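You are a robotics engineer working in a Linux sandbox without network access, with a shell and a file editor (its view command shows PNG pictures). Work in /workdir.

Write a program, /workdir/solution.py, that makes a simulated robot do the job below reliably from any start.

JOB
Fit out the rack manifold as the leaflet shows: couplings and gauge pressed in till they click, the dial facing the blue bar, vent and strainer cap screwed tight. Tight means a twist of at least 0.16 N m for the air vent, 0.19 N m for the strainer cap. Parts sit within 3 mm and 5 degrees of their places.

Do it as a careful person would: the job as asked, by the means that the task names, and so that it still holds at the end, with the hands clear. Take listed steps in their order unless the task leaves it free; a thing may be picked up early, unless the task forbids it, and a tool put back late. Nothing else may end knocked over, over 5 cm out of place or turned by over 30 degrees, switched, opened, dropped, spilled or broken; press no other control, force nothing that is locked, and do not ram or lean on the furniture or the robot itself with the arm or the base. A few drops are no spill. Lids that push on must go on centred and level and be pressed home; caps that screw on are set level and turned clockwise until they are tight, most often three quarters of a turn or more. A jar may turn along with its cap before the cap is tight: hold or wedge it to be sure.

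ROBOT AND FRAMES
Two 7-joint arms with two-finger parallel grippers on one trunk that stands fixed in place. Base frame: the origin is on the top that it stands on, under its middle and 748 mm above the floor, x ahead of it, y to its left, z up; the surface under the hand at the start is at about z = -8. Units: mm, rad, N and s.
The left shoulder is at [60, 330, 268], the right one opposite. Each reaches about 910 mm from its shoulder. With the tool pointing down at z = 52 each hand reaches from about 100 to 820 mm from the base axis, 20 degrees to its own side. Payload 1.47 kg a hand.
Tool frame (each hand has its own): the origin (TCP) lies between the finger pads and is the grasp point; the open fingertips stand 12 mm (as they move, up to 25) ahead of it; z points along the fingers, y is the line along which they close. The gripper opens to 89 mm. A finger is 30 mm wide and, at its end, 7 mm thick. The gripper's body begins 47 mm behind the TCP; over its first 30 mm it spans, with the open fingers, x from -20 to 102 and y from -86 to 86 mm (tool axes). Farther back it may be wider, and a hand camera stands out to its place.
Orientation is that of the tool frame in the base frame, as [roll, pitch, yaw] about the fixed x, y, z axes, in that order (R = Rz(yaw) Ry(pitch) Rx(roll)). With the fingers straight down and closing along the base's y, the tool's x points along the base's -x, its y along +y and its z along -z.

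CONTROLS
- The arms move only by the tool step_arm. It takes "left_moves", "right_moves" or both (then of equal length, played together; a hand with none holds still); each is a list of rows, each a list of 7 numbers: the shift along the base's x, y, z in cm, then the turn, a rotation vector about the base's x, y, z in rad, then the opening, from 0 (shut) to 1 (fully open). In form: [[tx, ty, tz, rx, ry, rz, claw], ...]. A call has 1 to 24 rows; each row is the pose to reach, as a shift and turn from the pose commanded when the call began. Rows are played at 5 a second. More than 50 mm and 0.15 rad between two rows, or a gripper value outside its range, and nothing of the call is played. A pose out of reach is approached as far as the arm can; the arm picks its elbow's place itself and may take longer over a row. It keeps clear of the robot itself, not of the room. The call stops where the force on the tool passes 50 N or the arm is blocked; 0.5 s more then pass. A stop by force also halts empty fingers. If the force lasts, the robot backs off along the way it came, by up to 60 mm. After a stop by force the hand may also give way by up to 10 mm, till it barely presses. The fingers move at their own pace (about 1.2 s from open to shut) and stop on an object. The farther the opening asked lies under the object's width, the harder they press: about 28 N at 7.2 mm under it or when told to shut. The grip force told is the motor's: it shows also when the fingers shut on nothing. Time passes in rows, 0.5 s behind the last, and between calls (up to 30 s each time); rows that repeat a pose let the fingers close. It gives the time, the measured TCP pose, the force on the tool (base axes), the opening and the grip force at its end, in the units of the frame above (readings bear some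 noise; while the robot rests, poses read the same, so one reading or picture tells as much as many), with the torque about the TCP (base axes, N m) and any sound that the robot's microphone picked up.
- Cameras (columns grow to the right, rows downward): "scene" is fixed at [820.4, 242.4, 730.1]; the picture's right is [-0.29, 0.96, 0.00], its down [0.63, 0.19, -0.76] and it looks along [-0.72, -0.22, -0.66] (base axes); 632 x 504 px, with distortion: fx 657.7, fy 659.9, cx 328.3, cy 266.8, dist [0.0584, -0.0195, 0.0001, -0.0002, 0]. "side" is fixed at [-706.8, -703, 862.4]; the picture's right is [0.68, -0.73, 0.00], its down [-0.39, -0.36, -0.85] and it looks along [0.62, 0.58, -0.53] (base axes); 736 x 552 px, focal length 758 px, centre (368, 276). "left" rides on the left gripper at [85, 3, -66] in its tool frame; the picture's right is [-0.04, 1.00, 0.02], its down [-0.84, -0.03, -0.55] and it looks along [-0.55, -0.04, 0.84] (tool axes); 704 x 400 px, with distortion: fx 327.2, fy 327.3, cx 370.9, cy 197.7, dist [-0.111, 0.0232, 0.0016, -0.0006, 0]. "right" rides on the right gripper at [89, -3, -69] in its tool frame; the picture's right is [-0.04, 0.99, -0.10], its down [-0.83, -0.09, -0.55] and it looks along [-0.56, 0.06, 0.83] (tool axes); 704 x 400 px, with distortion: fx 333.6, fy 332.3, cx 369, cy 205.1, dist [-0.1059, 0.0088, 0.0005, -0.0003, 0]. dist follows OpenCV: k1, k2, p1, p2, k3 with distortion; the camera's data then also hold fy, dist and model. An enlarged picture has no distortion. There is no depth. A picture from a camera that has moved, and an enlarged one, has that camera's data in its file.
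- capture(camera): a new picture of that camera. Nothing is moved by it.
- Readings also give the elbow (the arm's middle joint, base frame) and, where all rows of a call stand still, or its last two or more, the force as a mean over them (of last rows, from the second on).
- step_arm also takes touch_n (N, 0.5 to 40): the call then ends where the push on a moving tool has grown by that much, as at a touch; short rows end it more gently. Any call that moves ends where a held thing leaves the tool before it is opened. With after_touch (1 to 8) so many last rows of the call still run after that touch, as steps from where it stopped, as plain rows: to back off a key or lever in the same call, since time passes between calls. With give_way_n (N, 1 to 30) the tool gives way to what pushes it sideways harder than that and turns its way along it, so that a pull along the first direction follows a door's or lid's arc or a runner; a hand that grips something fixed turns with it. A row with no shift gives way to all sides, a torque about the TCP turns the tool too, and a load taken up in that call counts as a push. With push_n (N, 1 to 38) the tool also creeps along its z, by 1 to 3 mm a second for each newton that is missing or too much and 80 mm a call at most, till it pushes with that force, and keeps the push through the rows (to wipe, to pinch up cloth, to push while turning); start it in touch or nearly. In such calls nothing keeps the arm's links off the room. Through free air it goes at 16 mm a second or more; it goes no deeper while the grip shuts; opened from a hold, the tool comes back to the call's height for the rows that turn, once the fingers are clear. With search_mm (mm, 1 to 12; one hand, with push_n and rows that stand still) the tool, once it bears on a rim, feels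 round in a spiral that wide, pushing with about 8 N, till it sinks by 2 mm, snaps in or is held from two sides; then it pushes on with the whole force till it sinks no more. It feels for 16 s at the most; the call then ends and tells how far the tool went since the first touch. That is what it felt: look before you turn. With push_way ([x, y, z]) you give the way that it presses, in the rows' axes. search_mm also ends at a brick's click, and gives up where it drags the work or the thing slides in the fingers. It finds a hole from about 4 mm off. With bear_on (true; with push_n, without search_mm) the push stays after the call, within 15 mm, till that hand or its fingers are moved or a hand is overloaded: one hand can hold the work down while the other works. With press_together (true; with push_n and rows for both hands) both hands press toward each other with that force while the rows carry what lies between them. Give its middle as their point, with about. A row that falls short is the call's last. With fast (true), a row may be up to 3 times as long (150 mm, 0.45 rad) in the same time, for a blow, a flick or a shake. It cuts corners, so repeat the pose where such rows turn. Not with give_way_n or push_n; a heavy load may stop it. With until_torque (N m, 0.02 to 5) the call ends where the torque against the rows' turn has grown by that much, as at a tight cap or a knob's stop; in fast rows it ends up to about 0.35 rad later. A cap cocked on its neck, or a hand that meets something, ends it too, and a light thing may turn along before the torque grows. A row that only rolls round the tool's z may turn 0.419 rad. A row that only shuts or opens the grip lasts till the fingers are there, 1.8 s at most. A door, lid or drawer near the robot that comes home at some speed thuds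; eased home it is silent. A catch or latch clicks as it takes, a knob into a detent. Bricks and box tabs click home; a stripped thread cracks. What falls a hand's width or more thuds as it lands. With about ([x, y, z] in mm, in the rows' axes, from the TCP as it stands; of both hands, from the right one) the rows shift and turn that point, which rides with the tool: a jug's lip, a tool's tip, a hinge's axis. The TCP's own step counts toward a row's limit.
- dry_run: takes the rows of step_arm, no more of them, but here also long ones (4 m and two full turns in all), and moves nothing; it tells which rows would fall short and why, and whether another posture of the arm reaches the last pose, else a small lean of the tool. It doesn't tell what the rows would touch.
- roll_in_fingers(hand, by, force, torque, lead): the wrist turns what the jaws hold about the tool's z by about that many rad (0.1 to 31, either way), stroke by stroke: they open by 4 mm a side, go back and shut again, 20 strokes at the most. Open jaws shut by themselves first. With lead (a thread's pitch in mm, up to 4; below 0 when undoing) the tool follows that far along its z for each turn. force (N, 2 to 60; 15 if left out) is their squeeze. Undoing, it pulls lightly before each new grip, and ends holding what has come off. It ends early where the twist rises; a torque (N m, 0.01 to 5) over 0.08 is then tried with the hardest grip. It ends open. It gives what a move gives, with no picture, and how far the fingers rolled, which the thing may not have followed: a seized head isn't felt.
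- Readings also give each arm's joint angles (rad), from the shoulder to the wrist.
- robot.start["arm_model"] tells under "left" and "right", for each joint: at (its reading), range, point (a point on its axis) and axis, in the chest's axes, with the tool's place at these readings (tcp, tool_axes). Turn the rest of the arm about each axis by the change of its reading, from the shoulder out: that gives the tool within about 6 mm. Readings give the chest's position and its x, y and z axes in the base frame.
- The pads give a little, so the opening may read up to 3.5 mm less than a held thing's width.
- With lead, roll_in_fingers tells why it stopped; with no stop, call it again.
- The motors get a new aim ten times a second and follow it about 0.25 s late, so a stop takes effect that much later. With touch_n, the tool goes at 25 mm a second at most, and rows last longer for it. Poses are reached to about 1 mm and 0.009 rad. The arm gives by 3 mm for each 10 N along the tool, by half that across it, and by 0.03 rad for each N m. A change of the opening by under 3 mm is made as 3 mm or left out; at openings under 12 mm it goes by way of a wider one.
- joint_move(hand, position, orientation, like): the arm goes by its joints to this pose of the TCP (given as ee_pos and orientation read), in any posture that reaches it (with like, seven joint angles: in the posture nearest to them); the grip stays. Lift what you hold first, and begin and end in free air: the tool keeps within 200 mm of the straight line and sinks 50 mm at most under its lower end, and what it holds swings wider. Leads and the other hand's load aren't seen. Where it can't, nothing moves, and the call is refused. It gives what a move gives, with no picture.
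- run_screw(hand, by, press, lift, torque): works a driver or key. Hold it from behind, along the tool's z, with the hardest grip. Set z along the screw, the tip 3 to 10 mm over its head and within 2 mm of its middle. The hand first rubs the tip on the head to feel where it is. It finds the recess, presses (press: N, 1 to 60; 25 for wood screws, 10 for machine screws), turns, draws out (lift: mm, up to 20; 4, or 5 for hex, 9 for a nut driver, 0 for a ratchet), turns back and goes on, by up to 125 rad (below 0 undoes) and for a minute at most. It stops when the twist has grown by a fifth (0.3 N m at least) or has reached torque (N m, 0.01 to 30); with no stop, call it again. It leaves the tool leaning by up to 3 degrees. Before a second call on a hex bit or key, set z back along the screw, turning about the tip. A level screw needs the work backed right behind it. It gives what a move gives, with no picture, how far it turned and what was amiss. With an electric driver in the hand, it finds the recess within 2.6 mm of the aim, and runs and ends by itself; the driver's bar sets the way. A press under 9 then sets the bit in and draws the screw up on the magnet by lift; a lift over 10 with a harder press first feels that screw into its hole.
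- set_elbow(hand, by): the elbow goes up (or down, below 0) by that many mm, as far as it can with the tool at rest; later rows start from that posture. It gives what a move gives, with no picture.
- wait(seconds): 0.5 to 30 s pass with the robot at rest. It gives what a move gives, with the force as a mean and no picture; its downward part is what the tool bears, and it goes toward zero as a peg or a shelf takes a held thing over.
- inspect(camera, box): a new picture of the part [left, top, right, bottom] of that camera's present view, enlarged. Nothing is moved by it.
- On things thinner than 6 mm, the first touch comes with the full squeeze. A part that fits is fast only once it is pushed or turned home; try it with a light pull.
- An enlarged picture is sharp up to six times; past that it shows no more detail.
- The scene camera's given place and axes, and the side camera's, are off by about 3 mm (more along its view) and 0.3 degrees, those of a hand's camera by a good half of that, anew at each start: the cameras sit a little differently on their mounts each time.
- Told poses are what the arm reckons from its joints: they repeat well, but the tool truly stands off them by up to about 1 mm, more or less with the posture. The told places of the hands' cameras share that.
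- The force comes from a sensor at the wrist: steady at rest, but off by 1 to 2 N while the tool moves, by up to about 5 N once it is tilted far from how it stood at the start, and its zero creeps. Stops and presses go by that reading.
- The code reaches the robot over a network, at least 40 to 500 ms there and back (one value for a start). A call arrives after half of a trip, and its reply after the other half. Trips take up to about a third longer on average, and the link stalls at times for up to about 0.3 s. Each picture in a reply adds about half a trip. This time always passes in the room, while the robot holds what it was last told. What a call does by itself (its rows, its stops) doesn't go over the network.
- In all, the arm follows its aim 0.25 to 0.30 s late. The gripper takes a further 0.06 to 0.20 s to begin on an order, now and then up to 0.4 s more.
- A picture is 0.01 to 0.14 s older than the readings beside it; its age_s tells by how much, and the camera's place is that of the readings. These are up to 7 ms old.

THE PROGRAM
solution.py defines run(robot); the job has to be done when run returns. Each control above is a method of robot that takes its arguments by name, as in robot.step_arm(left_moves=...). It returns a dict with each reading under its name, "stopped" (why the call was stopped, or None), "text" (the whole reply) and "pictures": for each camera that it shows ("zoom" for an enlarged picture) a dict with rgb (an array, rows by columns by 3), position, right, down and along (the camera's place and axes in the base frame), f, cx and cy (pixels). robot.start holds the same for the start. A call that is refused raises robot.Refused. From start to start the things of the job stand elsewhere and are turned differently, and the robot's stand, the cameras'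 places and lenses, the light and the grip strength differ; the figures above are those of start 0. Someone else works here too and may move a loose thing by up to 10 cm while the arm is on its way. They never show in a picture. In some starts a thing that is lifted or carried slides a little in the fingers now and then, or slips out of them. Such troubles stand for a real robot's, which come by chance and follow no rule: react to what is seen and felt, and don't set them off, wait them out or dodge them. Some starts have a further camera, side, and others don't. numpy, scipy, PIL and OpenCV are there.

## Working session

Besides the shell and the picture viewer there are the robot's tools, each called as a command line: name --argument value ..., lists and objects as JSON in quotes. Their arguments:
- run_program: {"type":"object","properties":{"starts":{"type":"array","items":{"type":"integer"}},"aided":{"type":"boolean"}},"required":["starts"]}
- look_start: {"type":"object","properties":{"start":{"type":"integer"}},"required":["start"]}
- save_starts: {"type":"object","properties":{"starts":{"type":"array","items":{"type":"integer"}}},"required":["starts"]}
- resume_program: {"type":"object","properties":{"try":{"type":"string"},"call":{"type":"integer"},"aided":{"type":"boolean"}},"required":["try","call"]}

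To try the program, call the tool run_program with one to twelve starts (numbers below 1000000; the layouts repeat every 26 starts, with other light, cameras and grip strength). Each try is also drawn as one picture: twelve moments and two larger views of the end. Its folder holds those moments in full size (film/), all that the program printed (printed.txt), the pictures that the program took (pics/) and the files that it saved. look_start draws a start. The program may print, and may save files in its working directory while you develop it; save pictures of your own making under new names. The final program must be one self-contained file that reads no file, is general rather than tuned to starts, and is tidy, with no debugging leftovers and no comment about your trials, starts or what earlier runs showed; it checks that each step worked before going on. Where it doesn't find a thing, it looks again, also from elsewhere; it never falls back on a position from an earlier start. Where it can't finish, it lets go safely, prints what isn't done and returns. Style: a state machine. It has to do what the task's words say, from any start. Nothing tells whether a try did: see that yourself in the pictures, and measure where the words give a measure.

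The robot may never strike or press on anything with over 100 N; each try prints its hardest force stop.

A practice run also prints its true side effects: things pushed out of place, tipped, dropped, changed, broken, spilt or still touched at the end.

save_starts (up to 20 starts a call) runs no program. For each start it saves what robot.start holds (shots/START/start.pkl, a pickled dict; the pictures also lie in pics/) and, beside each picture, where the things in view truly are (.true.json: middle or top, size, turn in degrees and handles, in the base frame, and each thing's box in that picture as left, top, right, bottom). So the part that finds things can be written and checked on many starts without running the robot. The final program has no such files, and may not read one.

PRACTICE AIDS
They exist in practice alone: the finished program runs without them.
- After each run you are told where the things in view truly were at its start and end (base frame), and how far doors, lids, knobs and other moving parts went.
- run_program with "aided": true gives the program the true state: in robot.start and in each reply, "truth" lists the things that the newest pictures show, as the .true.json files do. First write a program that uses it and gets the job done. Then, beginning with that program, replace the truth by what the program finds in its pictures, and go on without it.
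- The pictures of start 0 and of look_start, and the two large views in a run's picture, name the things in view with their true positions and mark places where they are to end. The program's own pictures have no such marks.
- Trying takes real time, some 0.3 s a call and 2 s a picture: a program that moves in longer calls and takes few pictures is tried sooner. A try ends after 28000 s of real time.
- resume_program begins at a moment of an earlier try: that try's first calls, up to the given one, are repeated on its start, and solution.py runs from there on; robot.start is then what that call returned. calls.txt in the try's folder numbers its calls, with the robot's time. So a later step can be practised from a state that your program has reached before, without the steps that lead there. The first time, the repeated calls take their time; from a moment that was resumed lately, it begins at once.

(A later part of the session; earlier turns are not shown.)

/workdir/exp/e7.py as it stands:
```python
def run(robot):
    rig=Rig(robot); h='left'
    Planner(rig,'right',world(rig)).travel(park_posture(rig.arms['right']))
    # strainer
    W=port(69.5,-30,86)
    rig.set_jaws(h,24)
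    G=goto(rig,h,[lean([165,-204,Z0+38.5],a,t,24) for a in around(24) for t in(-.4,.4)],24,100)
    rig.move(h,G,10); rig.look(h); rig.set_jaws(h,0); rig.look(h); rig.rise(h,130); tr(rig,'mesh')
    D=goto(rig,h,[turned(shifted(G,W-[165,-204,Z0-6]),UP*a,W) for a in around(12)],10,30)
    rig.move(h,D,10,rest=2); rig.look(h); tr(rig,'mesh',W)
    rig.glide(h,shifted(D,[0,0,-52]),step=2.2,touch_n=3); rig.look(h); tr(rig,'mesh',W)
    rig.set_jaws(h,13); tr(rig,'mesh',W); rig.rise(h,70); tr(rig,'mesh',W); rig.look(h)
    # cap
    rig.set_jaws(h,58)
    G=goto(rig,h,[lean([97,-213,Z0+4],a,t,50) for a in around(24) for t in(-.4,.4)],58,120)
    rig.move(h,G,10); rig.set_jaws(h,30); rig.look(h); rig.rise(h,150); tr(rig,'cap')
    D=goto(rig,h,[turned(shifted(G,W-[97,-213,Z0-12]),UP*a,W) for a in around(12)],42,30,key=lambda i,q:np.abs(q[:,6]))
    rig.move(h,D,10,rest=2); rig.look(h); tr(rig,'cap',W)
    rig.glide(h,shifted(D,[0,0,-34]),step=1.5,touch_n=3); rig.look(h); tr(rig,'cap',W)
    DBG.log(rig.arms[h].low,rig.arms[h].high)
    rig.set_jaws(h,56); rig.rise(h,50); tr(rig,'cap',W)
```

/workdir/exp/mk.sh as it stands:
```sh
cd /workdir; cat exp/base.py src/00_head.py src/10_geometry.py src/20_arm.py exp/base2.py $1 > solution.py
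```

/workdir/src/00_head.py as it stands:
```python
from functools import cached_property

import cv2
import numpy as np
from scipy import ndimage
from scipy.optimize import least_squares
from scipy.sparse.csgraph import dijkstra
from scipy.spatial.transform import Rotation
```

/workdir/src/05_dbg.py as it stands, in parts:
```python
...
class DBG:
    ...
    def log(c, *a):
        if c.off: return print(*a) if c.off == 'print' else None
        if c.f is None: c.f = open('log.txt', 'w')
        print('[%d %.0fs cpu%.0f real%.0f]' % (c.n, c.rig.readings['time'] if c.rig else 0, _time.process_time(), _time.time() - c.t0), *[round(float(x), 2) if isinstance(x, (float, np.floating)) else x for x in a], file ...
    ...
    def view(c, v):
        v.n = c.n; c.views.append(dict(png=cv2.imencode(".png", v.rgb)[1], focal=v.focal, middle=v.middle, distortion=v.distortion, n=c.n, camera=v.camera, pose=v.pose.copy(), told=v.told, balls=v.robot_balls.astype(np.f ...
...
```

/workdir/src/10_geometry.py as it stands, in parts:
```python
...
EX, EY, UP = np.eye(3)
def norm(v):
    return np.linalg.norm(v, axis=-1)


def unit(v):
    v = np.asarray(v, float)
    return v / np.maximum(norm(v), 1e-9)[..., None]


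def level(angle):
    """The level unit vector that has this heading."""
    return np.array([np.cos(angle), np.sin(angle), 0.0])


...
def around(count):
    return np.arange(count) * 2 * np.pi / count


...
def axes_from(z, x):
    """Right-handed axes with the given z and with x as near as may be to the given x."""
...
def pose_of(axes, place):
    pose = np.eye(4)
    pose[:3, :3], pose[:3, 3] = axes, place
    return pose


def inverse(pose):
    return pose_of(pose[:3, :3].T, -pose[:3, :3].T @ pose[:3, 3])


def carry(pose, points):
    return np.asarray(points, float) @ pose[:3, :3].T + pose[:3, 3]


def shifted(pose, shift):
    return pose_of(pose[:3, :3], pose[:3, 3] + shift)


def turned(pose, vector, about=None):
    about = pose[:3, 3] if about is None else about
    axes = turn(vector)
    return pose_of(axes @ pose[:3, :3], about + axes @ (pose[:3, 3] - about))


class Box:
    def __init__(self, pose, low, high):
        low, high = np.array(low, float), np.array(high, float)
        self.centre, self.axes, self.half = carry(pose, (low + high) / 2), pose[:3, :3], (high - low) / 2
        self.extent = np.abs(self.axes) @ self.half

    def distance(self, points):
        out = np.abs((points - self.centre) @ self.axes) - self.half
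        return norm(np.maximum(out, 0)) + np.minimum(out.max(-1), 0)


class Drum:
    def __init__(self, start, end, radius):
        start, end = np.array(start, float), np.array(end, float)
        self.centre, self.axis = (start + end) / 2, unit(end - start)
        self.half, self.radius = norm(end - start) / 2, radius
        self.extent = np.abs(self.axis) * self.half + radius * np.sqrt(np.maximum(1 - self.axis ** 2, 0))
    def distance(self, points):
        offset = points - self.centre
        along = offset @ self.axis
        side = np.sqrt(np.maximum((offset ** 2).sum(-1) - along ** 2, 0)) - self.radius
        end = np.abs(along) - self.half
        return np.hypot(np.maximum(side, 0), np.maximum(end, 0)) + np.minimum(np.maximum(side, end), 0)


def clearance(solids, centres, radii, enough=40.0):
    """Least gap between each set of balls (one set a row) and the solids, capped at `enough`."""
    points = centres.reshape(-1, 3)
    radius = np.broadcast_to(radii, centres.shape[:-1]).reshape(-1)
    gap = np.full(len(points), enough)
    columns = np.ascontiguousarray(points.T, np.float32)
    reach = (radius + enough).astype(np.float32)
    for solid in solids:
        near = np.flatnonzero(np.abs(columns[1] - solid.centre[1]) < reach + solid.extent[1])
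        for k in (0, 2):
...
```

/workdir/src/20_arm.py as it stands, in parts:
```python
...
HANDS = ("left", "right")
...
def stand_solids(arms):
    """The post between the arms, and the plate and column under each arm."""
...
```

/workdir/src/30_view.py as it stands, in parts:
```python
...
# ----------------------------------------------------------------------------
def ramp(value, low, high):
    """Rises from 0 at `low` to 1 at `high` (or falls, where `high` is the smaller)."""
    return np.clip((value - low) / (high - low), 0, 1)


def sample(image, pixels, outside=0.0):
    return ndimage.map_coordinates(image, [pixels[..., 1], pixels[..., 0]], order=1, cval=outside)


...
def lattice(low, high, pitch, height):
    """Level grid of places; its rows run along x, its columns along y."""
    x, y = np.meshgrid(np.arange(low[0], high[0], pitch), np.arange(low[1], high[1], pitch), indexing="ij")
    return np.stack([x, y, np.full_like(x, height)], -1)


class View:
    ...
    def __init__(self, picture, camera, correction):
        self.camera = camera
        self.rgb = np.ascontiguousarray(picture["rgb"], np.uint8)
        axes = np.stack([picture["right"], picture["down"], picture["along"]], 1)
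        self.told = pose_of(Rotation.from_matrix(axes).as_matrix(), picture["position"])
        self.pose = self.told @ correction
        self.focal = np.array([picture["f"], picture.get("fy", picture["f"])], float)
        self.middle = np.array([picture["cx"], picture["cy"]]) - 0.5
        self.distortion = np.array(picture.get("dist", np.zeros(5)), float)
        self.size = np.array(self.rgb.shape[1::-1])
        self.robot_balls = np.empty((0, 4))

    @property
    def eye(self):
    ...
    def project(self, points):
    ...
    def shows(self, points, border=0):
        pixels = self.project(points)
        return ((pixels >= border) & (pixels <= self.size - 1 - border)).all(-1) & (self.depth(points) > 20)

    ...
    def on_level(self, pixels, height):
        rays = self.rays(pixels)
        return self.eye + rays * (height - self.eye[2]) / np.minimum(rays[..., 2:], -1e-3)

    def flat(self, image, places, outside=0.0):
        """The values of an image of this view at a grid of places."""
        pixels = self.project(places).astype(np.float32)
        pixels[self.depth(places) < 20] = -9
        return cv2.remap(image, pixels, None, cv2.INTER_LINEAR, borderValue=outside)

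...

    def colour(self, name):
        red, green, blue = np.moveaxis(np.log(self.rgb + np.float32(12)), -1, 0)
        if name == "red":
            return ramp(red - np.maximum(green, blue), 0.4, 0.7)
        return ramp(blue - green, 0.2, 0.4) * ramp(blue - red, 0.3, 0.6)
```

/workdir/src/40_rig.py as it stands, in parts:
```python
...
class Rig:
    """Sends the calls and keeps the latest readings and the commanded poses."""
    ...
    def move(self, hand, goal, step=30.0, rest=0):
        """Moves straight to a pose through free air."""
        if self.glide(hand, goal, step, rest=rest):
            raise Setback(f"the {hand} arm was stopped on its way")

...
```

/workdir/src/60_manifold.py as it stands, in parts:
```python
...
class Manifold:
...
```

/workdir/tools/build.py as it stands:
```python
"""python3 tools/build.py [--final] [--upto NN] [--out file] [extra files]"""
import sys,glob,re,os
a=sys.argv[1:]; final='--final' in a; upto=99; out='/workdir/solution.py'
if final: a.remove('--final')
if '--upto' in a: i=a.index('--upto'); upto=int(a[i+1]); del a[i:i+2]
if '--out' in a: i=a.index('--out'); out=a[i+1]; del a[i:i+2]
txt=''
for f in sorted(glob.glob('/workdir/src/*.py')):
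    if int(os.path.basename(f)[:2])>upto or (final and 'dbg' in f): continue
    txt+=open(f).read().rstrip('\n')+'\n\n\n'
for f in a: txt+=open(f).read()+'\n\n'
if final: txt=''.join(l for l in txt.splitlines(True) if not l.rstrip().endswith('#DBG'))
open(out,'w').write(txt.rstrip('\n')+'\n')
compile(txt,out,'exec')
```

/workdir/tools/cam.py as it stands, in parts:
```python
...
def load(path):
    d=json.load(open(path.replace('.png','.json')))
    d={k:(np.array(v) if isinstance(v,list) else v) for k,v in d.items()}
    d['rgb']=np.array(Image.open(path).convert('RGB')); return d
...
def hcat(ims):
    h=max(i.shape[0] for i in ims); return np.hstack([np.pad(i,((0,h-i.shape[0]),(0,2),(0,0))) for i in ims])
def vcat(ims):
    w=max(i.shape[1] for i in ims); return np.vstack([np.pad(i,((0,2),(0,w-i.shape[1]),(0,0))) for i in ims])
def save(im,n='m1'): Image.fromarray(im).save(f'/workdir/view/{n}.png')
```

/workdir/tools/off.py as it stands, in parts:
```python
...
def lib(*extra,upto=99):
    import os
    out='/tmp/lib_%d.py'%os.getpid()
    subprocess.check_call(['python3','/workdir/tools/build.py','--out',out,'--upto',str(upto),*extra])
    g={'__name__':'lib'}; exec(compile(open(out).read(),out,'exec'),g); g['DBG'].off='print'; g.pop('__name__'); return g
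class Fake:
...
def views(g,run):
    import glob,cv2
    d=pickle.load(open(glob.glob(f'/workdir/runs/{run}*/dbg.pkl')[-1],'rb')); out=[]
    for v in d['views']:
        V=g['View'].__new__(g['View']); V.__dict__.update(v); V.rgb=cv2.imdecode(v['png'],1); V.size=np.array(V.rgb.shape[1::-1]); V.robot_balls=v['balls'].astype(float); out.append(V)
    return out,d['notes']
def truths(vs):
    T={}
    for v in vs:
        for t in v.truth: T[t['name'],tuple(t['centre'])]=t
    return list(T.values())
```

View /workdir/view/m1.png

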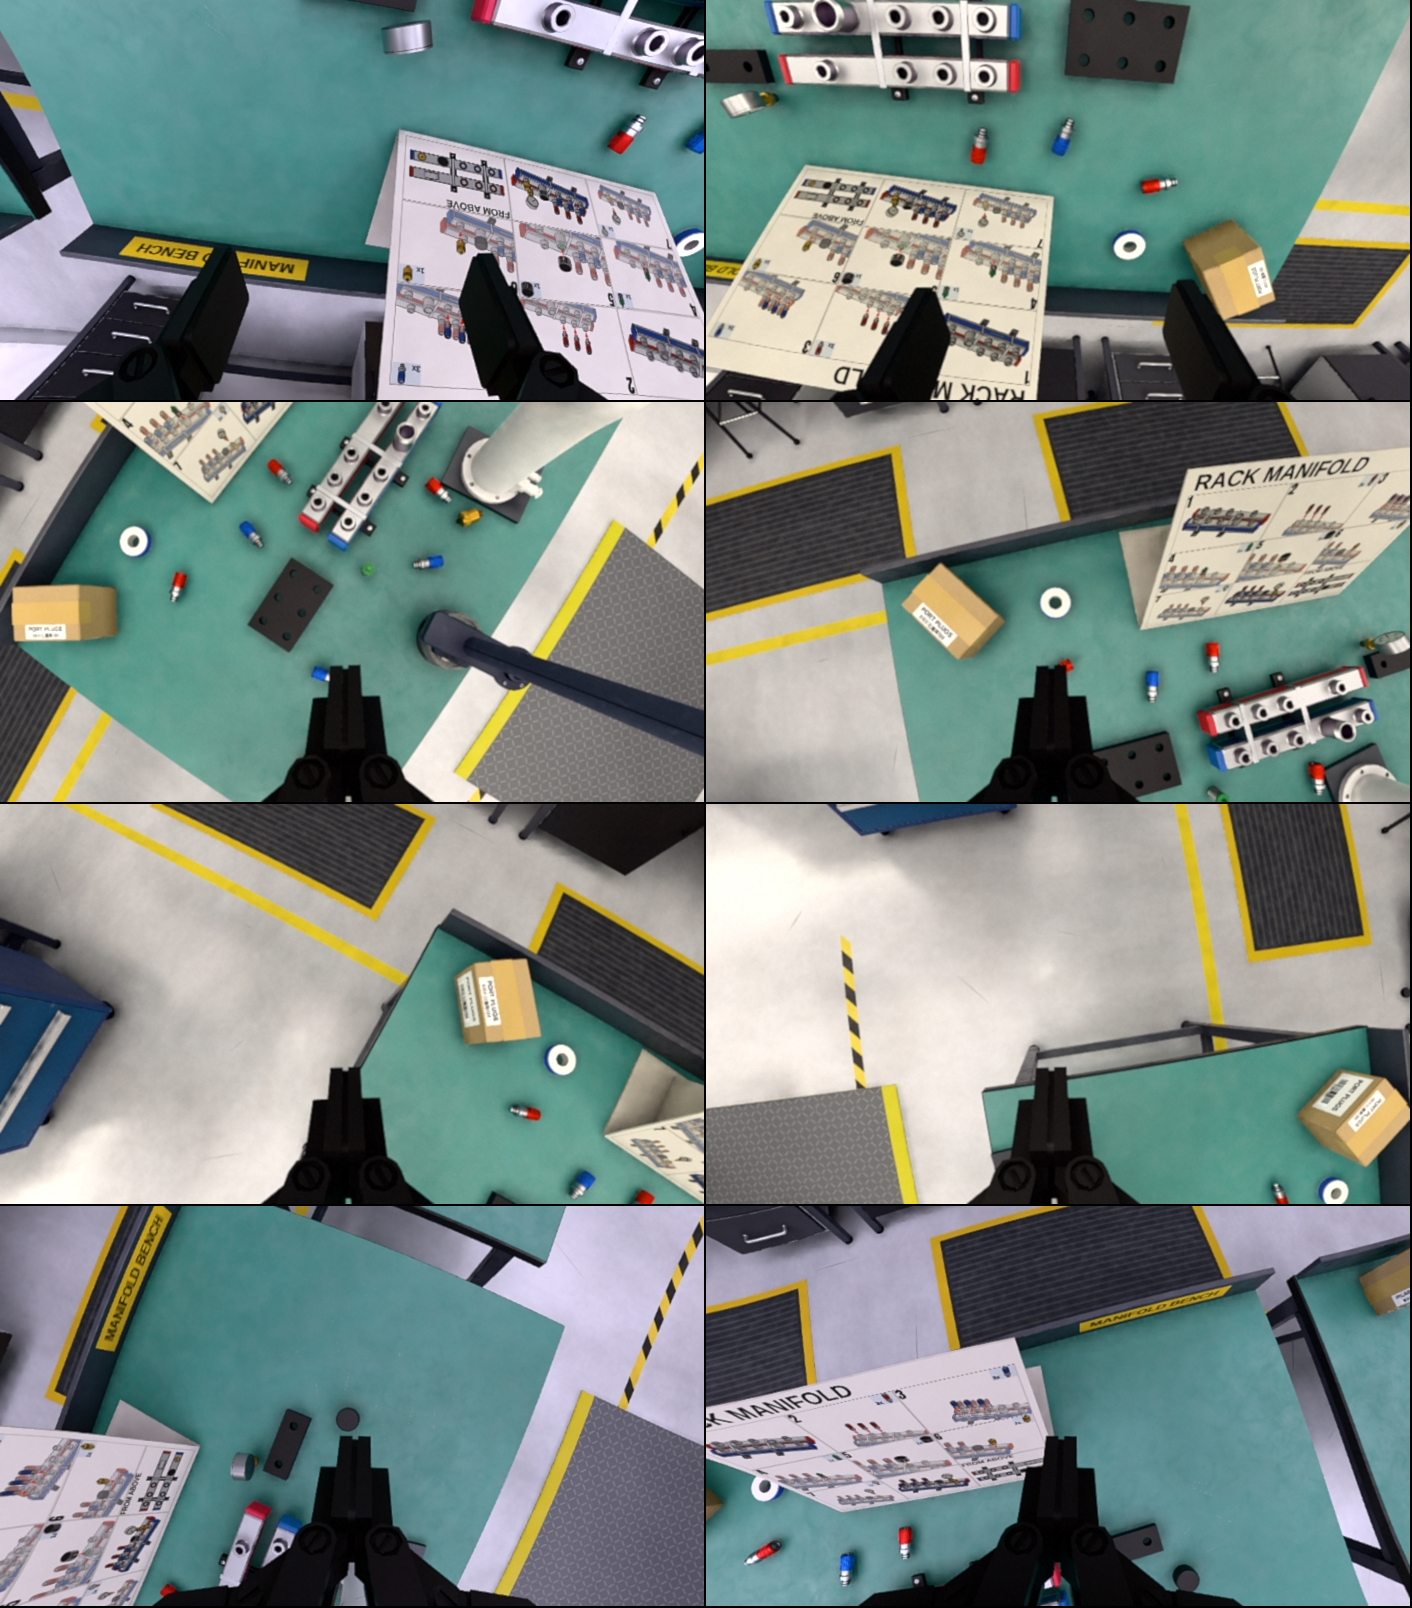

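```bash
cd /workdir && python3 - <<'E'
import re
p='src/10_geometry.py'; s=open(p).read()
s=s.replace('''class Box:
    def __init__(self, pose, low, high):''','''def first_hit(enter, leave):
    return np.where((enter < leave) & (enter > 0), enter, np.inf)


class Box:
    def __init__(self, pose, low, high):''')
s=s.replace('''        return norm(np.maximum(out, 0)) + np.minimum(out.max(-1), 0)

''','''        return norm(np.maximum(out, 0)) + np.minimum(out.max(-1), 0)

    def hit(self, eye, rays):
        ways = rays @ self.axes + 1e-9
        middle, half = (self.centre - eye) @ self.axes / ways, self.half / np.abs(ways)
        return first_hit((middle - half).max(-1), (middle + half).min(-1))

''')
s=s.replace('''        return np.hypot(np.maximum(side, 0), np.maximum(end, 0)) + np.minimum(np.maximum(side, end), 0)

''','''        return np.hypot(np.maximum(side, 0), np.maximum(end, 0)) + np.minimum(np.maximum(side, end), 0)

    def hit(self, eye, rays):
        offset = self.centre - eye
        along, ways = offset @ self.axis, rays @ self.axis + 1e-9
        across = np.maximum((rays ** 2).sum(-1) - ways ** 2, 1e-9)
        nearest = (rays @ offset - along * ways) / across
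        chord = np.sqrt(np.maximum(nearest ** 2 - (offset @ offset - along ** 2 - self.radius ** 2) / across, 0))
        middle, half = along / ways, self.half / np.abs(ways)
        return first_hit(np.maximum(nearest - chord, middle - half), np.minimum(nearest + chord, middle + half))

''')
open(p,'w').write(s)

p='src/30_view.py'; s=open(p).read()
i=s.index('    def colour(self, name):')
s=s[:i]+'''    def tones(self):
        """Logarithms of red over green, of blue over green, and of green."""
        red, green, blue = np.moveaxis(np.log(cv2.GaussianBlur(self.rgb + np.float32(12), (0, 0), 0.5)), -1, 0)
        return red - green, blue - green, green

    def colour(self, name):
        """How much each pixel is of a colour, from 0 to 1."""
        return self.colours[name] * np.float32(1 / 255)

    @cached_property
    def colours(self):
        warm, cool, light = self.tones()
        bench_warm, bench_cool, bench_light = self.bench_tones
        red = ramp(warm - np.abs(cool), 0.3, 0.7)
        blue = ramp(cool - bench_cool, 0.14, 0.32) * ramp(cool - warm, 0.45, 0.75)
        green = ramp(cool - bench_cool, -0.12, -0.26) * ramp(warm, -0.15, -0.3)
        brass = ramp(cool - bench_cool / 2, -0.3, -0.5) * ramp(warm, -0.3, -0.15) * (1 - red)
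        dull = np.maximum(1 - red - blue - green - brass, 0)
        bench = dull * ramp(warm / bench_warm, 0.4, 0.7)
        dark = (dull - bench) * ramp(light - bench_light, -0.25, -0.5)
        shares = {"red": red, "blue": blue, "green": green, "brass": brass, "bench": bench, "dark": dark,
                  "grey": dull - bench, "pale": dull - bench - dark, "any": 1 - bench}
        return {name: np.uint8(255 * share) for name, share in shares.items()}

    def cover(self, solids):
        """For each pixel, the depth of the nearest of the solids or of the robot; infinite where there is none."""
        step = 4
        pixels = np.stack(np.meshgrid(*(np.arange(step / 2, side, step) for side in self.size)), -1)
        rays = self.rays(pixels)
        depth = np.min([solid.hit(self.eye, rays) for solid in solids], 0)
        ways = unit(rays)
        for *centre, radius in self.robot_balls + [0, 0, 0, 2.5]:
            offset = centre - self.eye
            if norm(offset) > radius + 10:
                hidden = ways @ offset > np.sqrt(offset @ offset - radius ** 2)
                depth[hidden] = np.minimum(depth[hidden], self.depth(centre))
        depth = ndimage.minimum_filter(depth, 2, origin=-1)
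        return cv2.resize(depth, self.size, interpolation=cv2.INTER_NEAREST)


def bench_tones(views):
    """The tones of the blue-green bench top as one camera renders it."""
    tones = np.concatenate([np.stack(view.tones(), -1)[::4, ::4].reshape(-1, 3) for view in views])
    warm, cool, light = tones.T
    tones = tones[(warm < -0.2) & (np.abs(cool + 0.1) < 0.3) & (light > 4.2)]
    return np.median(tones, 0) if len(tones) > 200 else USUAL_BENCH_TONES
'''
s=s.replace("def ramp(value","USUAL_BENCH_TONES = (-0.5, -0.08, 4.95)\n\n\ndef ramp(value")
s=s.replace("        self.robot_balls = np.empty((0, 4))\n","        self.robot_balls = np.empty((0, 4))\n        self.bench_tones = USUAL_BENCH_TONES\n")
s=s.replace("np.arange(step / 2, side, step)","np.arange(0, side, step)")
open(p,'w').write(s)
s=open('src/00_head.py').read().replace("from functools","from dataclasses import dataclass\nfrom functools"); open('src/00_head.py','w').write(s)
E
cat > src/65_parts.py <<'E'
# ----------------------------------------------------------------------------
# The parts
# ----------------------------------------------------------------------------
# A part's frame lies at the end that goes into the port, with z along the part; a lying part has x upward.
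@dataclass(frozen=True)
class Kind:
    """A kind of part. Lengths are in mm at the manifold's scale 1."""
    name: str
    sections: tuple  # from, to, radius and colour of each; the first is the one that it is spotted by
    side_grip: tuple  # for the lying part: where along it the pads' middle takes it, and its width there
    top_grip: tuple  # for the standing part: how far down the fingertips go, and its width there
    entry: float  # how deep it goes into its port without force
    head: tuple = ()  # place, radius and thickness of a round head whose faces look along x

    @property
    def length(self):
        return self.head[0] + self.head[1] if self.head else max(high for _, high, _, _ in self.sections)

    @property
    def girth(self):
        """Height of the lying part's axis."""
        return self.head[2] / 2 if self.head else max(radius for _, _, radius, _ in self.sections)


def coupling(colour):
    return Kind(f"{colour} coupling", ((27.7, 54.3, 10.9, colour), (0, 12.2, 6.3, "grey"), (12.2, 17.8, 10.8, "grey"),
                                       (17.8, 27.7, 9, "grey")), (41, 21.8), (32, 21.8), 6.4)


RED, BLUE = coupling("red"), coupling("blue")
VENT = Kind("air vent", ((8, 42.5, 12, "brass"), (0, 8, 5.6, "brass"), (31, 42.5, 13.2, "brass"),
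                         (42.5, 50.4, 4.6, "any")), (31, 26), (24, 26), 4.5)
STRAINER = Kind("strainer", ((31.7, 36.6, 11.4, "green"), (0, 31.7, 11.2, "any"), (36.6, 47.5, 4.5, "green")),
                (33, 22.8), (38.5, 9), 36)
CAP = Kind("strainer cap", ((0, 23.8, 20.6, "dark"),), (19, 41.2), (8, 41.2), 5.6)
GAUGE = Kind("gauge", ((12, 33, 7.4, "brass"), (0, 12, 6.3, "grey"), (12, 18.8, 9.6, "brass")),
             (56, 44.2), (50, 20.8), 11.4, head=(55, 22.1, 20.8))
KINDS = (RED, BLUE, VENT, STRAINER, CAP, GAUGE)


class Part:
    def __init__(self, kind, scale, pose):
        self.kind, self.scale, self.pose = kind, scale, pose
        self.grain = np.inf  # mm a pixel in the picture that gave the pose

    def at(self, along):
        return self.pose[:3, 3] + along * self.scale * self.pose[:3, 2]

    @property
    def centre(self):
        return self.at(self.kind.length / 2)

    @property
    def rest(self):
        return ("upside down", "lying", "standing")[round(self.pose[2, 2]) + 1]

    def placed(self, pose):
        return Part(self.kind, self.scale, pose)

    def coloured_solids(self, spare=0.0):
        ends = spare / self.scale
        solids = [(Drum(self.at(low - ends), self.at(high + ends), radius * self.scale + spare), colour)
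                  for low, high, radius, colour in self.kind.sections]
        if self.kind.head:
            place, radius, thickness = self.kind.head
            half = (thickness / 2 * self.scale + spare) * self.pose[:3, 0]
            solids.append((Drum(self.at(place) - half, self.at(place) + half, radius * self.scale + spare), "grey"))
        return solids

    def solids(self, spare=0.0):
        return [solid for solid, _ in self.coloured_solids(spare)]


def resting(kind, scale, rest, place, angle, along):
    """A part at rest on the bench, with its point `along` straight above `place`."""
    if rest == "lying":
        pose = pose_of(axes_from(level(angle), UP), place + scale * (kind.girth * UP - along * level(angle)))
    elif rest == "standing":
        pose = pose_of(axes_from(UP, level(angle)), place)
    else:
        pose = pose_of(axes_from(-UP, level(angle)), place + scale * kind.length * UP)
    return Part(kind, scale, pose)


class Patch:
    """A square of a picture around a place, in which parts are drawn and compared with what it shows."""

    def __init__(self, view, cover, centre, reach, pitch):
        self.view, self.pitch = view, pitch
        self.step = pitch * view.focal[0] / view.depth(centre)
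        half = int(reach / pitch)
        self.corner = view.project(centre) - half * self.step
        self.pixels = self.corner + self.step * np.indices((2 * half + 1,) * 2).T
        self.rays = view.rays(self.pixels)
        self.cover = cv2.remap(cover, self.pixels.astype(np.float32), None, cv2.INTER_NEAREST, borderValue=0)
        self.shown = {}

    def colour(self, name):
        if name not in self.shown:
            self.shown[name] = sample(self.view.colours[name], self.pixels) / 255
        return self.shown[name]

    def draw(self, part):
        """The part's depth at each point of the patch, and where it shows each of its colours."""
        solids, colours = zip(*part.coloured_solids())
        depths = np.array([solid.hit(self.view.eye, self.rays) for solid in solids])
        depth, front = depths.min(0), depths.argmin(0)
        return depth, {name: np.isfinite(depth) & (np.array(colours) == name)[front] for name in colours}

    def gain(self, part):
        """The area (square mm) that the part explains, less the area where it is contradicted."""
        depth, drawn = self.draw(part)
        return sum((2 * self.colour(name)[mask & (depth < self.cover)] - 1).sum()
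                   for name, mask in drawn.items()) * self.pitch ** 2

    def judge(self, part):
        """The share of the part that is in view, how well its colours match, and how bare the bench is around it."""
        depth, drawn = self.draw(part)
        seen, body = depth < self.cover, np.isfinite(depth)
        matches = [self.colour(name)[mask & seen].mean() for name, mask in drawn.items()
                   if (mask & seen).sum() > 0.12 * seen.sum()]
        away = ndimage.distance_transform_edt(~body) * self.pitch - 1.5 * self.pitch / self.step
        ring = (away > 1) & (away < 7) & np.isinf(self.cover)
        bare = self.colour("bench")[ring].mean() if ring.any() else 0.0
        return seen.sum() / max(body.sum(), 1), min(matches, default=0.0), bare

    def fit(self, part, move, doubt):
        """The part moved to where it matches best. `move` makes a pose of numbers, each good to about `doubt`."""
        depth, drawn = self.draw(part)
        body = np.isfinite(depth)
        if not body.any():
            return part
        away, nearest = ndimage.distance_transform_edt(~body, return_indices=True)
        depth = depth[tuple(nearest)]
        used = (away < 5) & ~ndimage.binary_dilation(self.cover < depth, iterations=2)
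        anchors = carry(inverse(part.pose), self.view.eye + self.rays[used] * depth[used, None])
        unmixed = (body | np.isinf(self.cover))[used]
        layers = [(ndimage.gaussian_filter(self.colour(name), 1.4),
                   ndimage.gaussian_filter(mask * 1.0, np.hypot(1.4, 0.6 / self.step))[used],
                   unmixed if name in ("grey", "dark", "any") else 1.0) for name, mask in drawn.items()]

        def misfit(numbers):
            places = (self.view.project(carry(move(part, numbers * doubt), anchors)) - self.corner) / self.step
            return np.concatenate([(sample(shown, places) - wanted) * weight for shown, wanted, weight in layers]
                                  + [0.3 * numbers])

        numbers = least_squares(misfit, np.zeros(len(doubt)), method="lm", ftol=1e-3, xtol=1e-3, max_nfev=40).x
        return part.placed(move(part, numbers * doubt))


def slide_on_bench(part, numbers):
    return shifted(turned(part.pose, numbers[2] * UP, part.centre), [*numbers[:2], 0])


def patch_for(view, cover, part, pitch):
    slant = norm(part.centre - view.eye) / view.depth(part.centre)
    reach = 1.1 * slant * part.scale * np.hypot(part.kind.length / 2, part.kind.girth)
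    return Patch(view, cover, part.centre, reach + 8 + 4 * pitch, pitch)


def spot_parts(view, cover, kind, scale, bench):
    """Rough poses of what may be parts of a kind: for each blot of its colour, the best for each way to rest."""
    low, high, radius, colour = kind.sections[0]
    along = (low + high) / 2
    mask = (view.colours[colour] > 127) & np.isinf(cover)
    _, _, stats, centres = cv2.connectedComponentsWithStats(mask.astype(np.uint8))
    places = view.on_level(centres, bench)
    shares = stats[:, 4] * (view.depth(places) / view.focal[0]) ** 2 / (2 * radius * max(high - low, 2 * radius))
    for k in np.flatnonzero((shares > 0.15) & (shares < 4) & (stats[:, 4] > 12) & (norm(places) < 1000)):
        patch = Patch(view, cover, view.on_level(centres[k], bench + 15), 75, 2.5)
        if patch.colour("bench")[np.isinf(patch.cover)].mean() < 0.3:
            continue
        for rest, height in (("lying", kind.girth), ("standing", along), ("upside down", kind.length - along)):
            angles = around(18) if rest == "lying" else around(6) / 2 if kind.head else [0]
            place = view.on_level(centres[k], bench + height * scale) - height * scale * UP
            best = max((resting(kind, scale, rest, place, angle, along) for angle in angles), key=patch.gain)
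            if patch.gain(best) > 0 and (rest != "upside down" or kind in (RED, BLUE)):
                yield best


def find_parts(view, cover, kinds, scale, bench):
    """The loose parts that a picture shows on the bench."""
    found = []
    for kind in kinds:
        for part in spot_parts(view, cover, kind, scale, bench):
            grain = view.depth(part.centre) / view.focal[0]
            for pitch in (2.2, 1.2, 0.6)[:2 if grain > 1 else 3]:
                patch = patch_for(view, cover, part, pitch)
                part = patch.fit(part, slide_on_bench, np.array([5, 5, 0.3 * (part.rest == "lying" or kind is GAUGE)]))
            in_view, match, bare = patch.judge(part)
            part.grain = grain / max(in_view, 0.1) ** 2
            part.marks = in_view, match, bare, patch.gain(part)  #DBG
            if in_view > 0.5 and match > 0.55 and bare > 0.55:
                found.append((patch.gain(part), part))
    parts = []
    for _, part in sorted(found, key=lambda entry: -entry[0]):
        sight = (part.at(np.mean(part.kind.sections[0][:2])) - view.eye)[None]
        if not any(np.isfinite(solid.hit(view.eye, sight)[0]) for better in parts for solid in better.solids(1.5)):
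            parts.append(part)
    return parts
E
cat > tools/det1.py <<'E'
import sys,time; sys.path.insert(0,'/workdir/tools')
from off import *; from cam import *
g=lib(); globals().update(g)
MF=pickle.load(open('/workdir/tools/manifolds.pkl','rb'))
NAME={'red coupling':'red port coupling','blue coupling':'blue port coupling','air vent':'air vent','strainer':'mesh strainer','strainer cap':'strainer cap','gauge':'push-in gauge'}
for st in (map(int,sys.argv[1:]) if sys.argv[1:] else MF):
    vs,_=views(g,'025_start%d'%int(st)); M=Manifold(*MF[st][0]); T=truths(vs); rig=Rig(Fake(int(st)%26))
    sol=stand_solids(rig.arms.values())+[M.box([-139,-51,0],[176,51,60]),M.box([-358,-75,0],[-212,35,16]),M.box([240,6,0],[365,54,16])]
    tones={c:bench_tones([v for v in vs if v.camera==c]) for c in {v.camera for v in vs}}
    hits={}; fp=[]; t0=time.time()
    for k,v in enumerate(vs):
        v.bench_tones=tones[v.camera]; v.pose=v.told@MF[st][1][v.camera]
        for p in find_parts(v,v.cover(sol),KINDS,M.scale,M.pose[2,3]):
            c=[(norm(np.array(t['centre'])-p.centre),i) for i,t in enumerate(T) if t['name']==NAME[p.kind.name]]
            d,i=min(c) if c else (999,0)
            if d<12 and (p.rest=='lying')==(T[i]['tilt']>45): hits.setdefault(i,[]).append((round(float(d),1),round(float(p.marks[1]),2)))
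            else: fp.append((k,v.camera[:2],p.kind.name,p.rest,p.centre.round(),int(d),np.array(p.marks)))
    print(st,'t/view %.1f'%((time.time()-t0)/len(vs)),[(t['name'][:4],len(hits.get(i,[])),max(hits.get(i,[(0,0)]))[0],float(np.median([h[1] for h in hits.get(i,[(0,0)])]).round(2))) for i,t in enumerate(T) if t['name'] in NAME.values()])
    for f in fp: print('   FP',*f)
E
python3 tools/det1.py 2>&1 | cut -c1-330 | head -90
```

```text
105 t/view 0.5 [('mesh', 4, 4.5, 0.64), ('blue', 2, 4.5, 0.76), ('blue', 8, 3.9, 0.8), ('blue', 9, 4.8, 0.76), ('red ', 8, 4.7, 0.76), ('red ', 6, 4.9, 0.82), ('red ', 3, 4.3, 0.7), ('stra', 0, 0, 0.0), ('air ', 6, 4.8, 0.84), ('push', 4, 9.1, 0.78)]
   FP 0 sc strainer cap lying [ 180. -545.   16.] 12 [  1.     0.71   1.   587.96]
   FP 1 ri strainer cap lying [ 175. -548.   16.] 13 [  1.     0.69   1.   509.56]
   FP 2 le strainer cap standing [295. -78.   7.] 482 [   0.95    0.95    0.76 1385.65]
   FP 3 si gauge lying [ 135. -445.    5.] 17 [  1.     0.71   1.   891.34]
   FP 3 si air vent lying [ 452. -567.    8.] 20 [  1.     0.72   1.   486.69]
   FP 5 le strainer cap lying [278. -69.  16.] 487 [   0.86    0.96    0.84 1305.64]
   FP 8 ri strainer cap lying [ 178. -546.   16.] 12 [  1.     0.82   0.99 802.36]
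   FP 10 ri strainer cap standing [321. -80.   7.] 487 [   0.9     0.93    0.91 1289.84]
   FP 11 ri strainer cap standing [321. -80.   7.] 487 [   0.94    0.89    0.88 1145.18]
   FP 12 sc strainer cap lying [ 180. -545.   16.] 12 [  1.     0.7    1.   550.46]
   FP 13 si gauge standing [ 118. -457.   34.] 34 [  0.63   0.76   0.92 606.98]
   FP 13 si red coupling lying [214. 104.   6.] 17 [  0.77   0.75   0.97 488.24]
   FP 13 si air vent lying [ 452. -567.    8.] 20 [  1.     0.71   1.   479.9 ]
107 t/view 0.7 [('mesh', 6, 3.3, 0.8), ('blue', 11, 2.0, 0.7), ('blue', 10, 4.0, 0.8), ('blue', 3, 1.5, 0.63), ('red ', 7, 1.9, 0.75), ('red ', 6, 2.3, 0.73), ('red ', 5, 2.2, 0.73), ('stra', 0, 0, 0.0), ('air ', 3, 4.4, 0.74), ('push', 4, 4.2, 0.76)]
   FP 0 sc strainer cap lying [617. 122.  16.] 722 [  0.82   0.59   0.6  177.98]
   FP 1 ri strainer cap lying [ 156. -432.   16.] 9 [  1.     0.62   1.   336.92]
   FP 5 le strainer cap lying [252. -57.  16.] 388 [   0.88    0.95    0.82 1033.26]
   FP 5 le strainer lying [ 383. -443.    6.] 20 [  1.     0.87   1.   606.03]
   FP 8 ri strainer cap lying [ 155. -435.   16.] 9 [  0.8    0.82   1.   716.53]
   FP 11 ri strainer cap standing [295. -68.   7.] 391 [   0.96    0.91    0.95 1217.21]
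108 t/view 0.8 [('mesh', 2, 1.4, 0.76), ('blue', 5, 2.8, 0.75), ('blue', 11, 2.9, 0.72), ('blue', 2, 3.5, 0.7), ('red ', 10, 3.0, 0.74), ('red ', 11, 3.5, 0.71), ('red ', 1, 1.9, 0.83), ('stra', 1, 3.1, 0.88), ('air ', 2, 2.2, 0.8), ('push', 7, 2.5, 0.69)]
   FP 0 sc strainer cap lying [316.  18.  11.] 622 [   0.77    0.94    0.84 1244.58]
   FP 0 sc strainer lying [175. -52.   1.] 21 [  1.     0.76   1.   490.63]
   FP 2 le strainer cap standing [311.  13.   2.] 616 [   1.      0.87    0.82 1173.41]
   FP 3 si strainer cap lying [310.  30.  11.] 632 [  0.89   0.97   0.84 923.87]
   FP 3 si strainer lying [193. -61.   1.] 19 [  1.     0.88   1.   728.92]
   FP 3 si red coupling lying [ 148. -257.    1.] 15 [  0.97   0.64   0.87 400.16]
   FP 4 le strainer cap standing [309.  15.   2.] 617 [   0.96    0.9     0.87 1242.91]
   FP 4 le air vent standing [  67. -217.   15.] 14 [  1.     0.83   0.95 702.03]
   FP 4 le blue coupling standing [189. 157.  17.] 24 [  0.91   0.9    1.   370.04]
   FP 5 le strainer cap standing [314.  17.   2.] 620 [   0.84    0.91    0.84 1289.23]
   FP 5 le strainer cap lying [277.  20.  11.] 616 [   0.89    0.93    0.86 1136.96]
   FP 10 ri strainer cap standing [308.  17.   2.] 619 [   0.92    0.94    0.86 1368.4 ]
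   FP 11 ri strainer cap standing [310.  15.   2.] 618 [   0.98    0.9     0.89 1284.78]
   FP 12 sc strainer cap standing [315.  17.   2.] 620 [   0.7     0.96    0.87 1211.48]
   FP 12 sc strainer lying [175. -52.   1.] 21 [  1.     0.77   1.   488.41]
   FP 13 si strainer cap lying [312.  33.  11.] 635 [   0.8     0.97    0.81 1191.49]
   FP 13 si red coupling lying [ 148. -257.    1.] 16 [  0.96   0.64   0.9  394.26]
110 t/view 0.9 [('mesh', 1, 1.9, 0.82), ('blue', 8, 2.9, 0.75), ('blue', 9, 3.9, 0.76), ('blue', 8, 2.9, 0.72), ('red ', 9, 11.5, 0.79), ('red ', 10, 10.2, 0.79), ('red ', 9, 10.6, 0.81), ('stra', 1, 2.9, 0.83), ('air ', 4, 2.3, 0.9), ('push', 3, 2.9, 0.63)]
   FP 0 sc gauge lying [291. 199.   2.] 24 [   1.      0.74    0.98 1387.55]
   FP 0 sc strainer cap standing [754.  30.   4.] 442 [   0.76    0.92    0.8  1213.81]
   FP 0 sc blue coupling lying [571. 217.   3.] 13 [  1.     0.84   1.   816.84]
   FP 0 sc blue coupling lying [592. 113.   3.] 14 [  1.     0.67   1.   631.59]
   FP 0 sc blue coupling lying [411. 103.   3.] 18 [  1.     0.6    1.   514.52]
   FP 0 sc strainer cap lying [300.  84.  13.] 17 [  1.     0.63   1.   385.79]
   FP 3 si strainer cap lying [324.  86.  13.] 12 [  1.     0.55   1.   142.06]
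   FP 5 le air vent standing [ 554. -114.   18.] 11 [  1.     0.7    0.77 396.93]
   FP 10 ri strainer cap lying [318.  80.  13.] 8 [  0.97   0.78   1.   810.88]
   FP 11 ri strainer cap lying [315.  83.  13.] 7 [  1.     0.83   1.   941.78]
   FP 12 sc gauge lying [291. 199.   2.] 24 [   1.      0.74    0.99 1373.11]
   FP 12 sc strainer cap standing [754.  30.   4.] 442 [   0.76    0.93    0.8  1231.42]
   FP 12 sc blue coupling lying [571. 217.   3.] 13 [  1.     0.83   1.   806.17]
   FP 12 sc blue coupling lying [592. 113.   3.] 14 [  1.     0.67   1.   633.6 ]
   FP 12 sc strainer lying [-653.  104.    3.] 1000 [  0.99   0.83   0.66 546.4 ]
   FP 12 sc strainer lying [-652.  154.    3.] 1008 [  1.     0.83   0.68 525.7 ]
   FP 12 sc blue coupling lying [411. 103.   3.] 18 [  1.     0.6    1.   510.64]
   FP 12 sc strainer cap lying [300.  84.  13.] 17 [  1.     0.63   1.   371.86]
   FP 13 si strainer cap lying [324.  86.  13.] 12 [  1.     0.56   1.   151.28]
111 t/view 0.6 [('mesh', 4, 1.8, 0.78), ('blue', 2, 0.9, 0.86), ('blue', 6, 1.1, 0.76), ('blue', 5, 1.4, 0.79), ('red ', 5, 1.8, 0.72), ('red ', 7, 1.3, 0.67), ('red ', 3, 1.0, 0.68), ('stra', 0, 0, 0.0), ('air ', 5, 1.9, 0.8), ('push', 3, 2.4, 0.77)]
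   FP 0 sc strainer lying [ 601. -303.    8.] 22 [  1.     0.86   1.   583.69]
   FP 0 sc air vent standing [ 207. -286.   22.] 17 [  0.85   0.55   0.97 176.67]
   FP 1 ri strainer cap lying [ 364. -424.   17.] 10 [  1.     0.84   1.   944.27]
   FP 2 le strainer lying [ 592. -304.    8.] 17 [  1.     0.85   1.   615.43]
   FP 3 si blue coupling lying [ 827. -479.    7.] 678 [  0.9    0.81   0.67 675.32]
   FP 3 si strainer lying [ 599. -301.    8.] 20 [  1.     0.83   1.   521.55]
   FP 3 si strainer cap lying [ 363. -423.   17.] 10 [  1.     0.66   0.98 422.02]
   FP 8 ri strainer lying [ 596. -286.    8.] 19 [  1.     0.9    1.   881.12]
   FP 8 ri strainer cap lying [ 363. -430.   17.] 10 [  1.     0.73   1.   636.43]
   FP 11 ri strainer cap lying [ 364. -422.   17.] 10 [  1.     0.73   1.   712.4 ]
   FP 12 sc strainer lying [ 600. -302.    8.] 21 [  1.     0.87   1.   617.87]
   FP 12 sc air vent standing [ 207. -286.   22.] 17 [  0.85   0.55   0.98 181.67]
   FP 13 si strainer lying [ 599. -302.    8.] 20 [  1.     0.83   1.   539.86]
   FP 13 si strainer cap lying [ 364. -423.   17.] 10 [  1.     0.64   0.99 372.2 ]
115 t/view 0.8 [('mesh', 0, 0, 0.0), ('blue', 0, 0, 0.0), ('blue', 6, 2.4, 0.78), ('blue', 12, 5.0, 0.79), ('red ', 6, 2.1, 0.78), ('red ', 3, 3.5, 0.66), ('red ', 11, 2.7, 0.76), ('stra', 0, 0, 0.0), ('air ', 9, 6.3, 0.87), ('push', 2, 5.0, 0.88)]
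   FP 0 sc strainer cap lying [232.  19.  19.] 585 [   0.76    0.95    0.92 1232.  ]
   FP 0 sc strainer cap lying [  81. -538.   19.] 11 [  0.88   0.8    0.99 876.64]
   FP 2 le strainer cap standing [268.  13.  10.] 589 [   0.99    0.95    0.71 1423.97]
   FP 2 le strainer cap lying [292.   7.  19.] 592 [  1.     0.9    0.87 914.26]
   FP 2 le strainer cap lying [ 350. -441.   19.] 286 [  0.62   0.96   0.7  760.05]
   FP 3 si strainer cap standing [298.  17.  10.] 603 [   0.8     0.92    0.9  1221.02]
   FP 3 si strainer lying [ 188. -445.   10.] 21 [  0.92   0.71   1.   567.03]
   FP 3 si strainer cap lying [  84. -546.   19.] 7 [  1.     0.55   1.   156.69]
   FP 4 le strainer cap standing [294.  14.  10.] 599 [   0.96    0.9     0.8  1215.7 ]
   FP 5 le strainer cap lying [297.  17.  19.] 603 [   0.87    0.95    0.84 1297.37]
   FP 5 le gauge standing [641. 251.  38.] 739 [  1.     0.82   0.56 739.97]
   FP 10 ri strainer cap standing [295.  17.  10.] 602 [   0.91    0.97    0.96 1483.75]
   FP 11 ri strainer cap standing [293.  13.  10.] 598 [   0.98    0.91    0.89 1288.89]
   FP 11 ri strainer cap standing [ 345. -438.   10.] 283 [  0.59   0.83   0.77 683.78]
   FP 12 sc strainer cap lying [281.  20.  19.] 600 [   0.79    0.94    0.91 1160.72]
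```

```bash
cd /workdir && rm -f view/* && cat > /tmp/a.py <<'E'
import sys,time; sys.path.insert(0,'/workdir/tools')
from off import *; from cam import *
g=lib(); globals().update(g)
MF=pickle.load(open('/workdir/tools/manifolds.pkl','rb')); ims=[]
for st in MF:
    vs,_=views(g,'025_start%d'%int(st)); M=Manifold(*MF[st][0])
    tones={c:bench_tones([v for v in vs if v.camera==c]) for c in {v.camera for v in vs}}
    P=M.at(lattice([-650,-350],[650,550],2.5,0)); best=np.zeros(P.shape[:2]); dk=np.zeros(P.shape[:2]); n=np.zeros(P.shape[:2])
    for v in vs:
        v.bench_tones=tones[v.camera]; v.pose=v.told@MF[st][1][v.camera]
        if v.camera in HANDS or 1:
            best=np.maximum(best,v.flat(v.colour('bench'),P)); dk+=v.flat(v.colour('dark'),P); n+=v.shows(P)
    im=np.dstack([dk/np.maximum(n,1)*(1-best),best,best]); im=(im*255).astype(np.uint8).transpose(1,0,2)[::-1].copy()
    px=lambda u,v:(int((u+650)/2.5),int((550-v)/2.5))
    for a,b in(((-358,-75),(-212,35)),((240,6),(365,54)),((-139,-51),(176,51))): cv2.rectangle(im,px(*a),px(*b),(255,255,0),1)
    cv2.putText(im,'%d %.2f'%(st,M.scale),(5,15),0,.5,(255,255,255),1); ims.append(im)
save(vcat([hcat(ims[i:i+3]) for i in range(0,12,3)]))
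E
python3 /tmp/a.py
```

```text
(no output)
```

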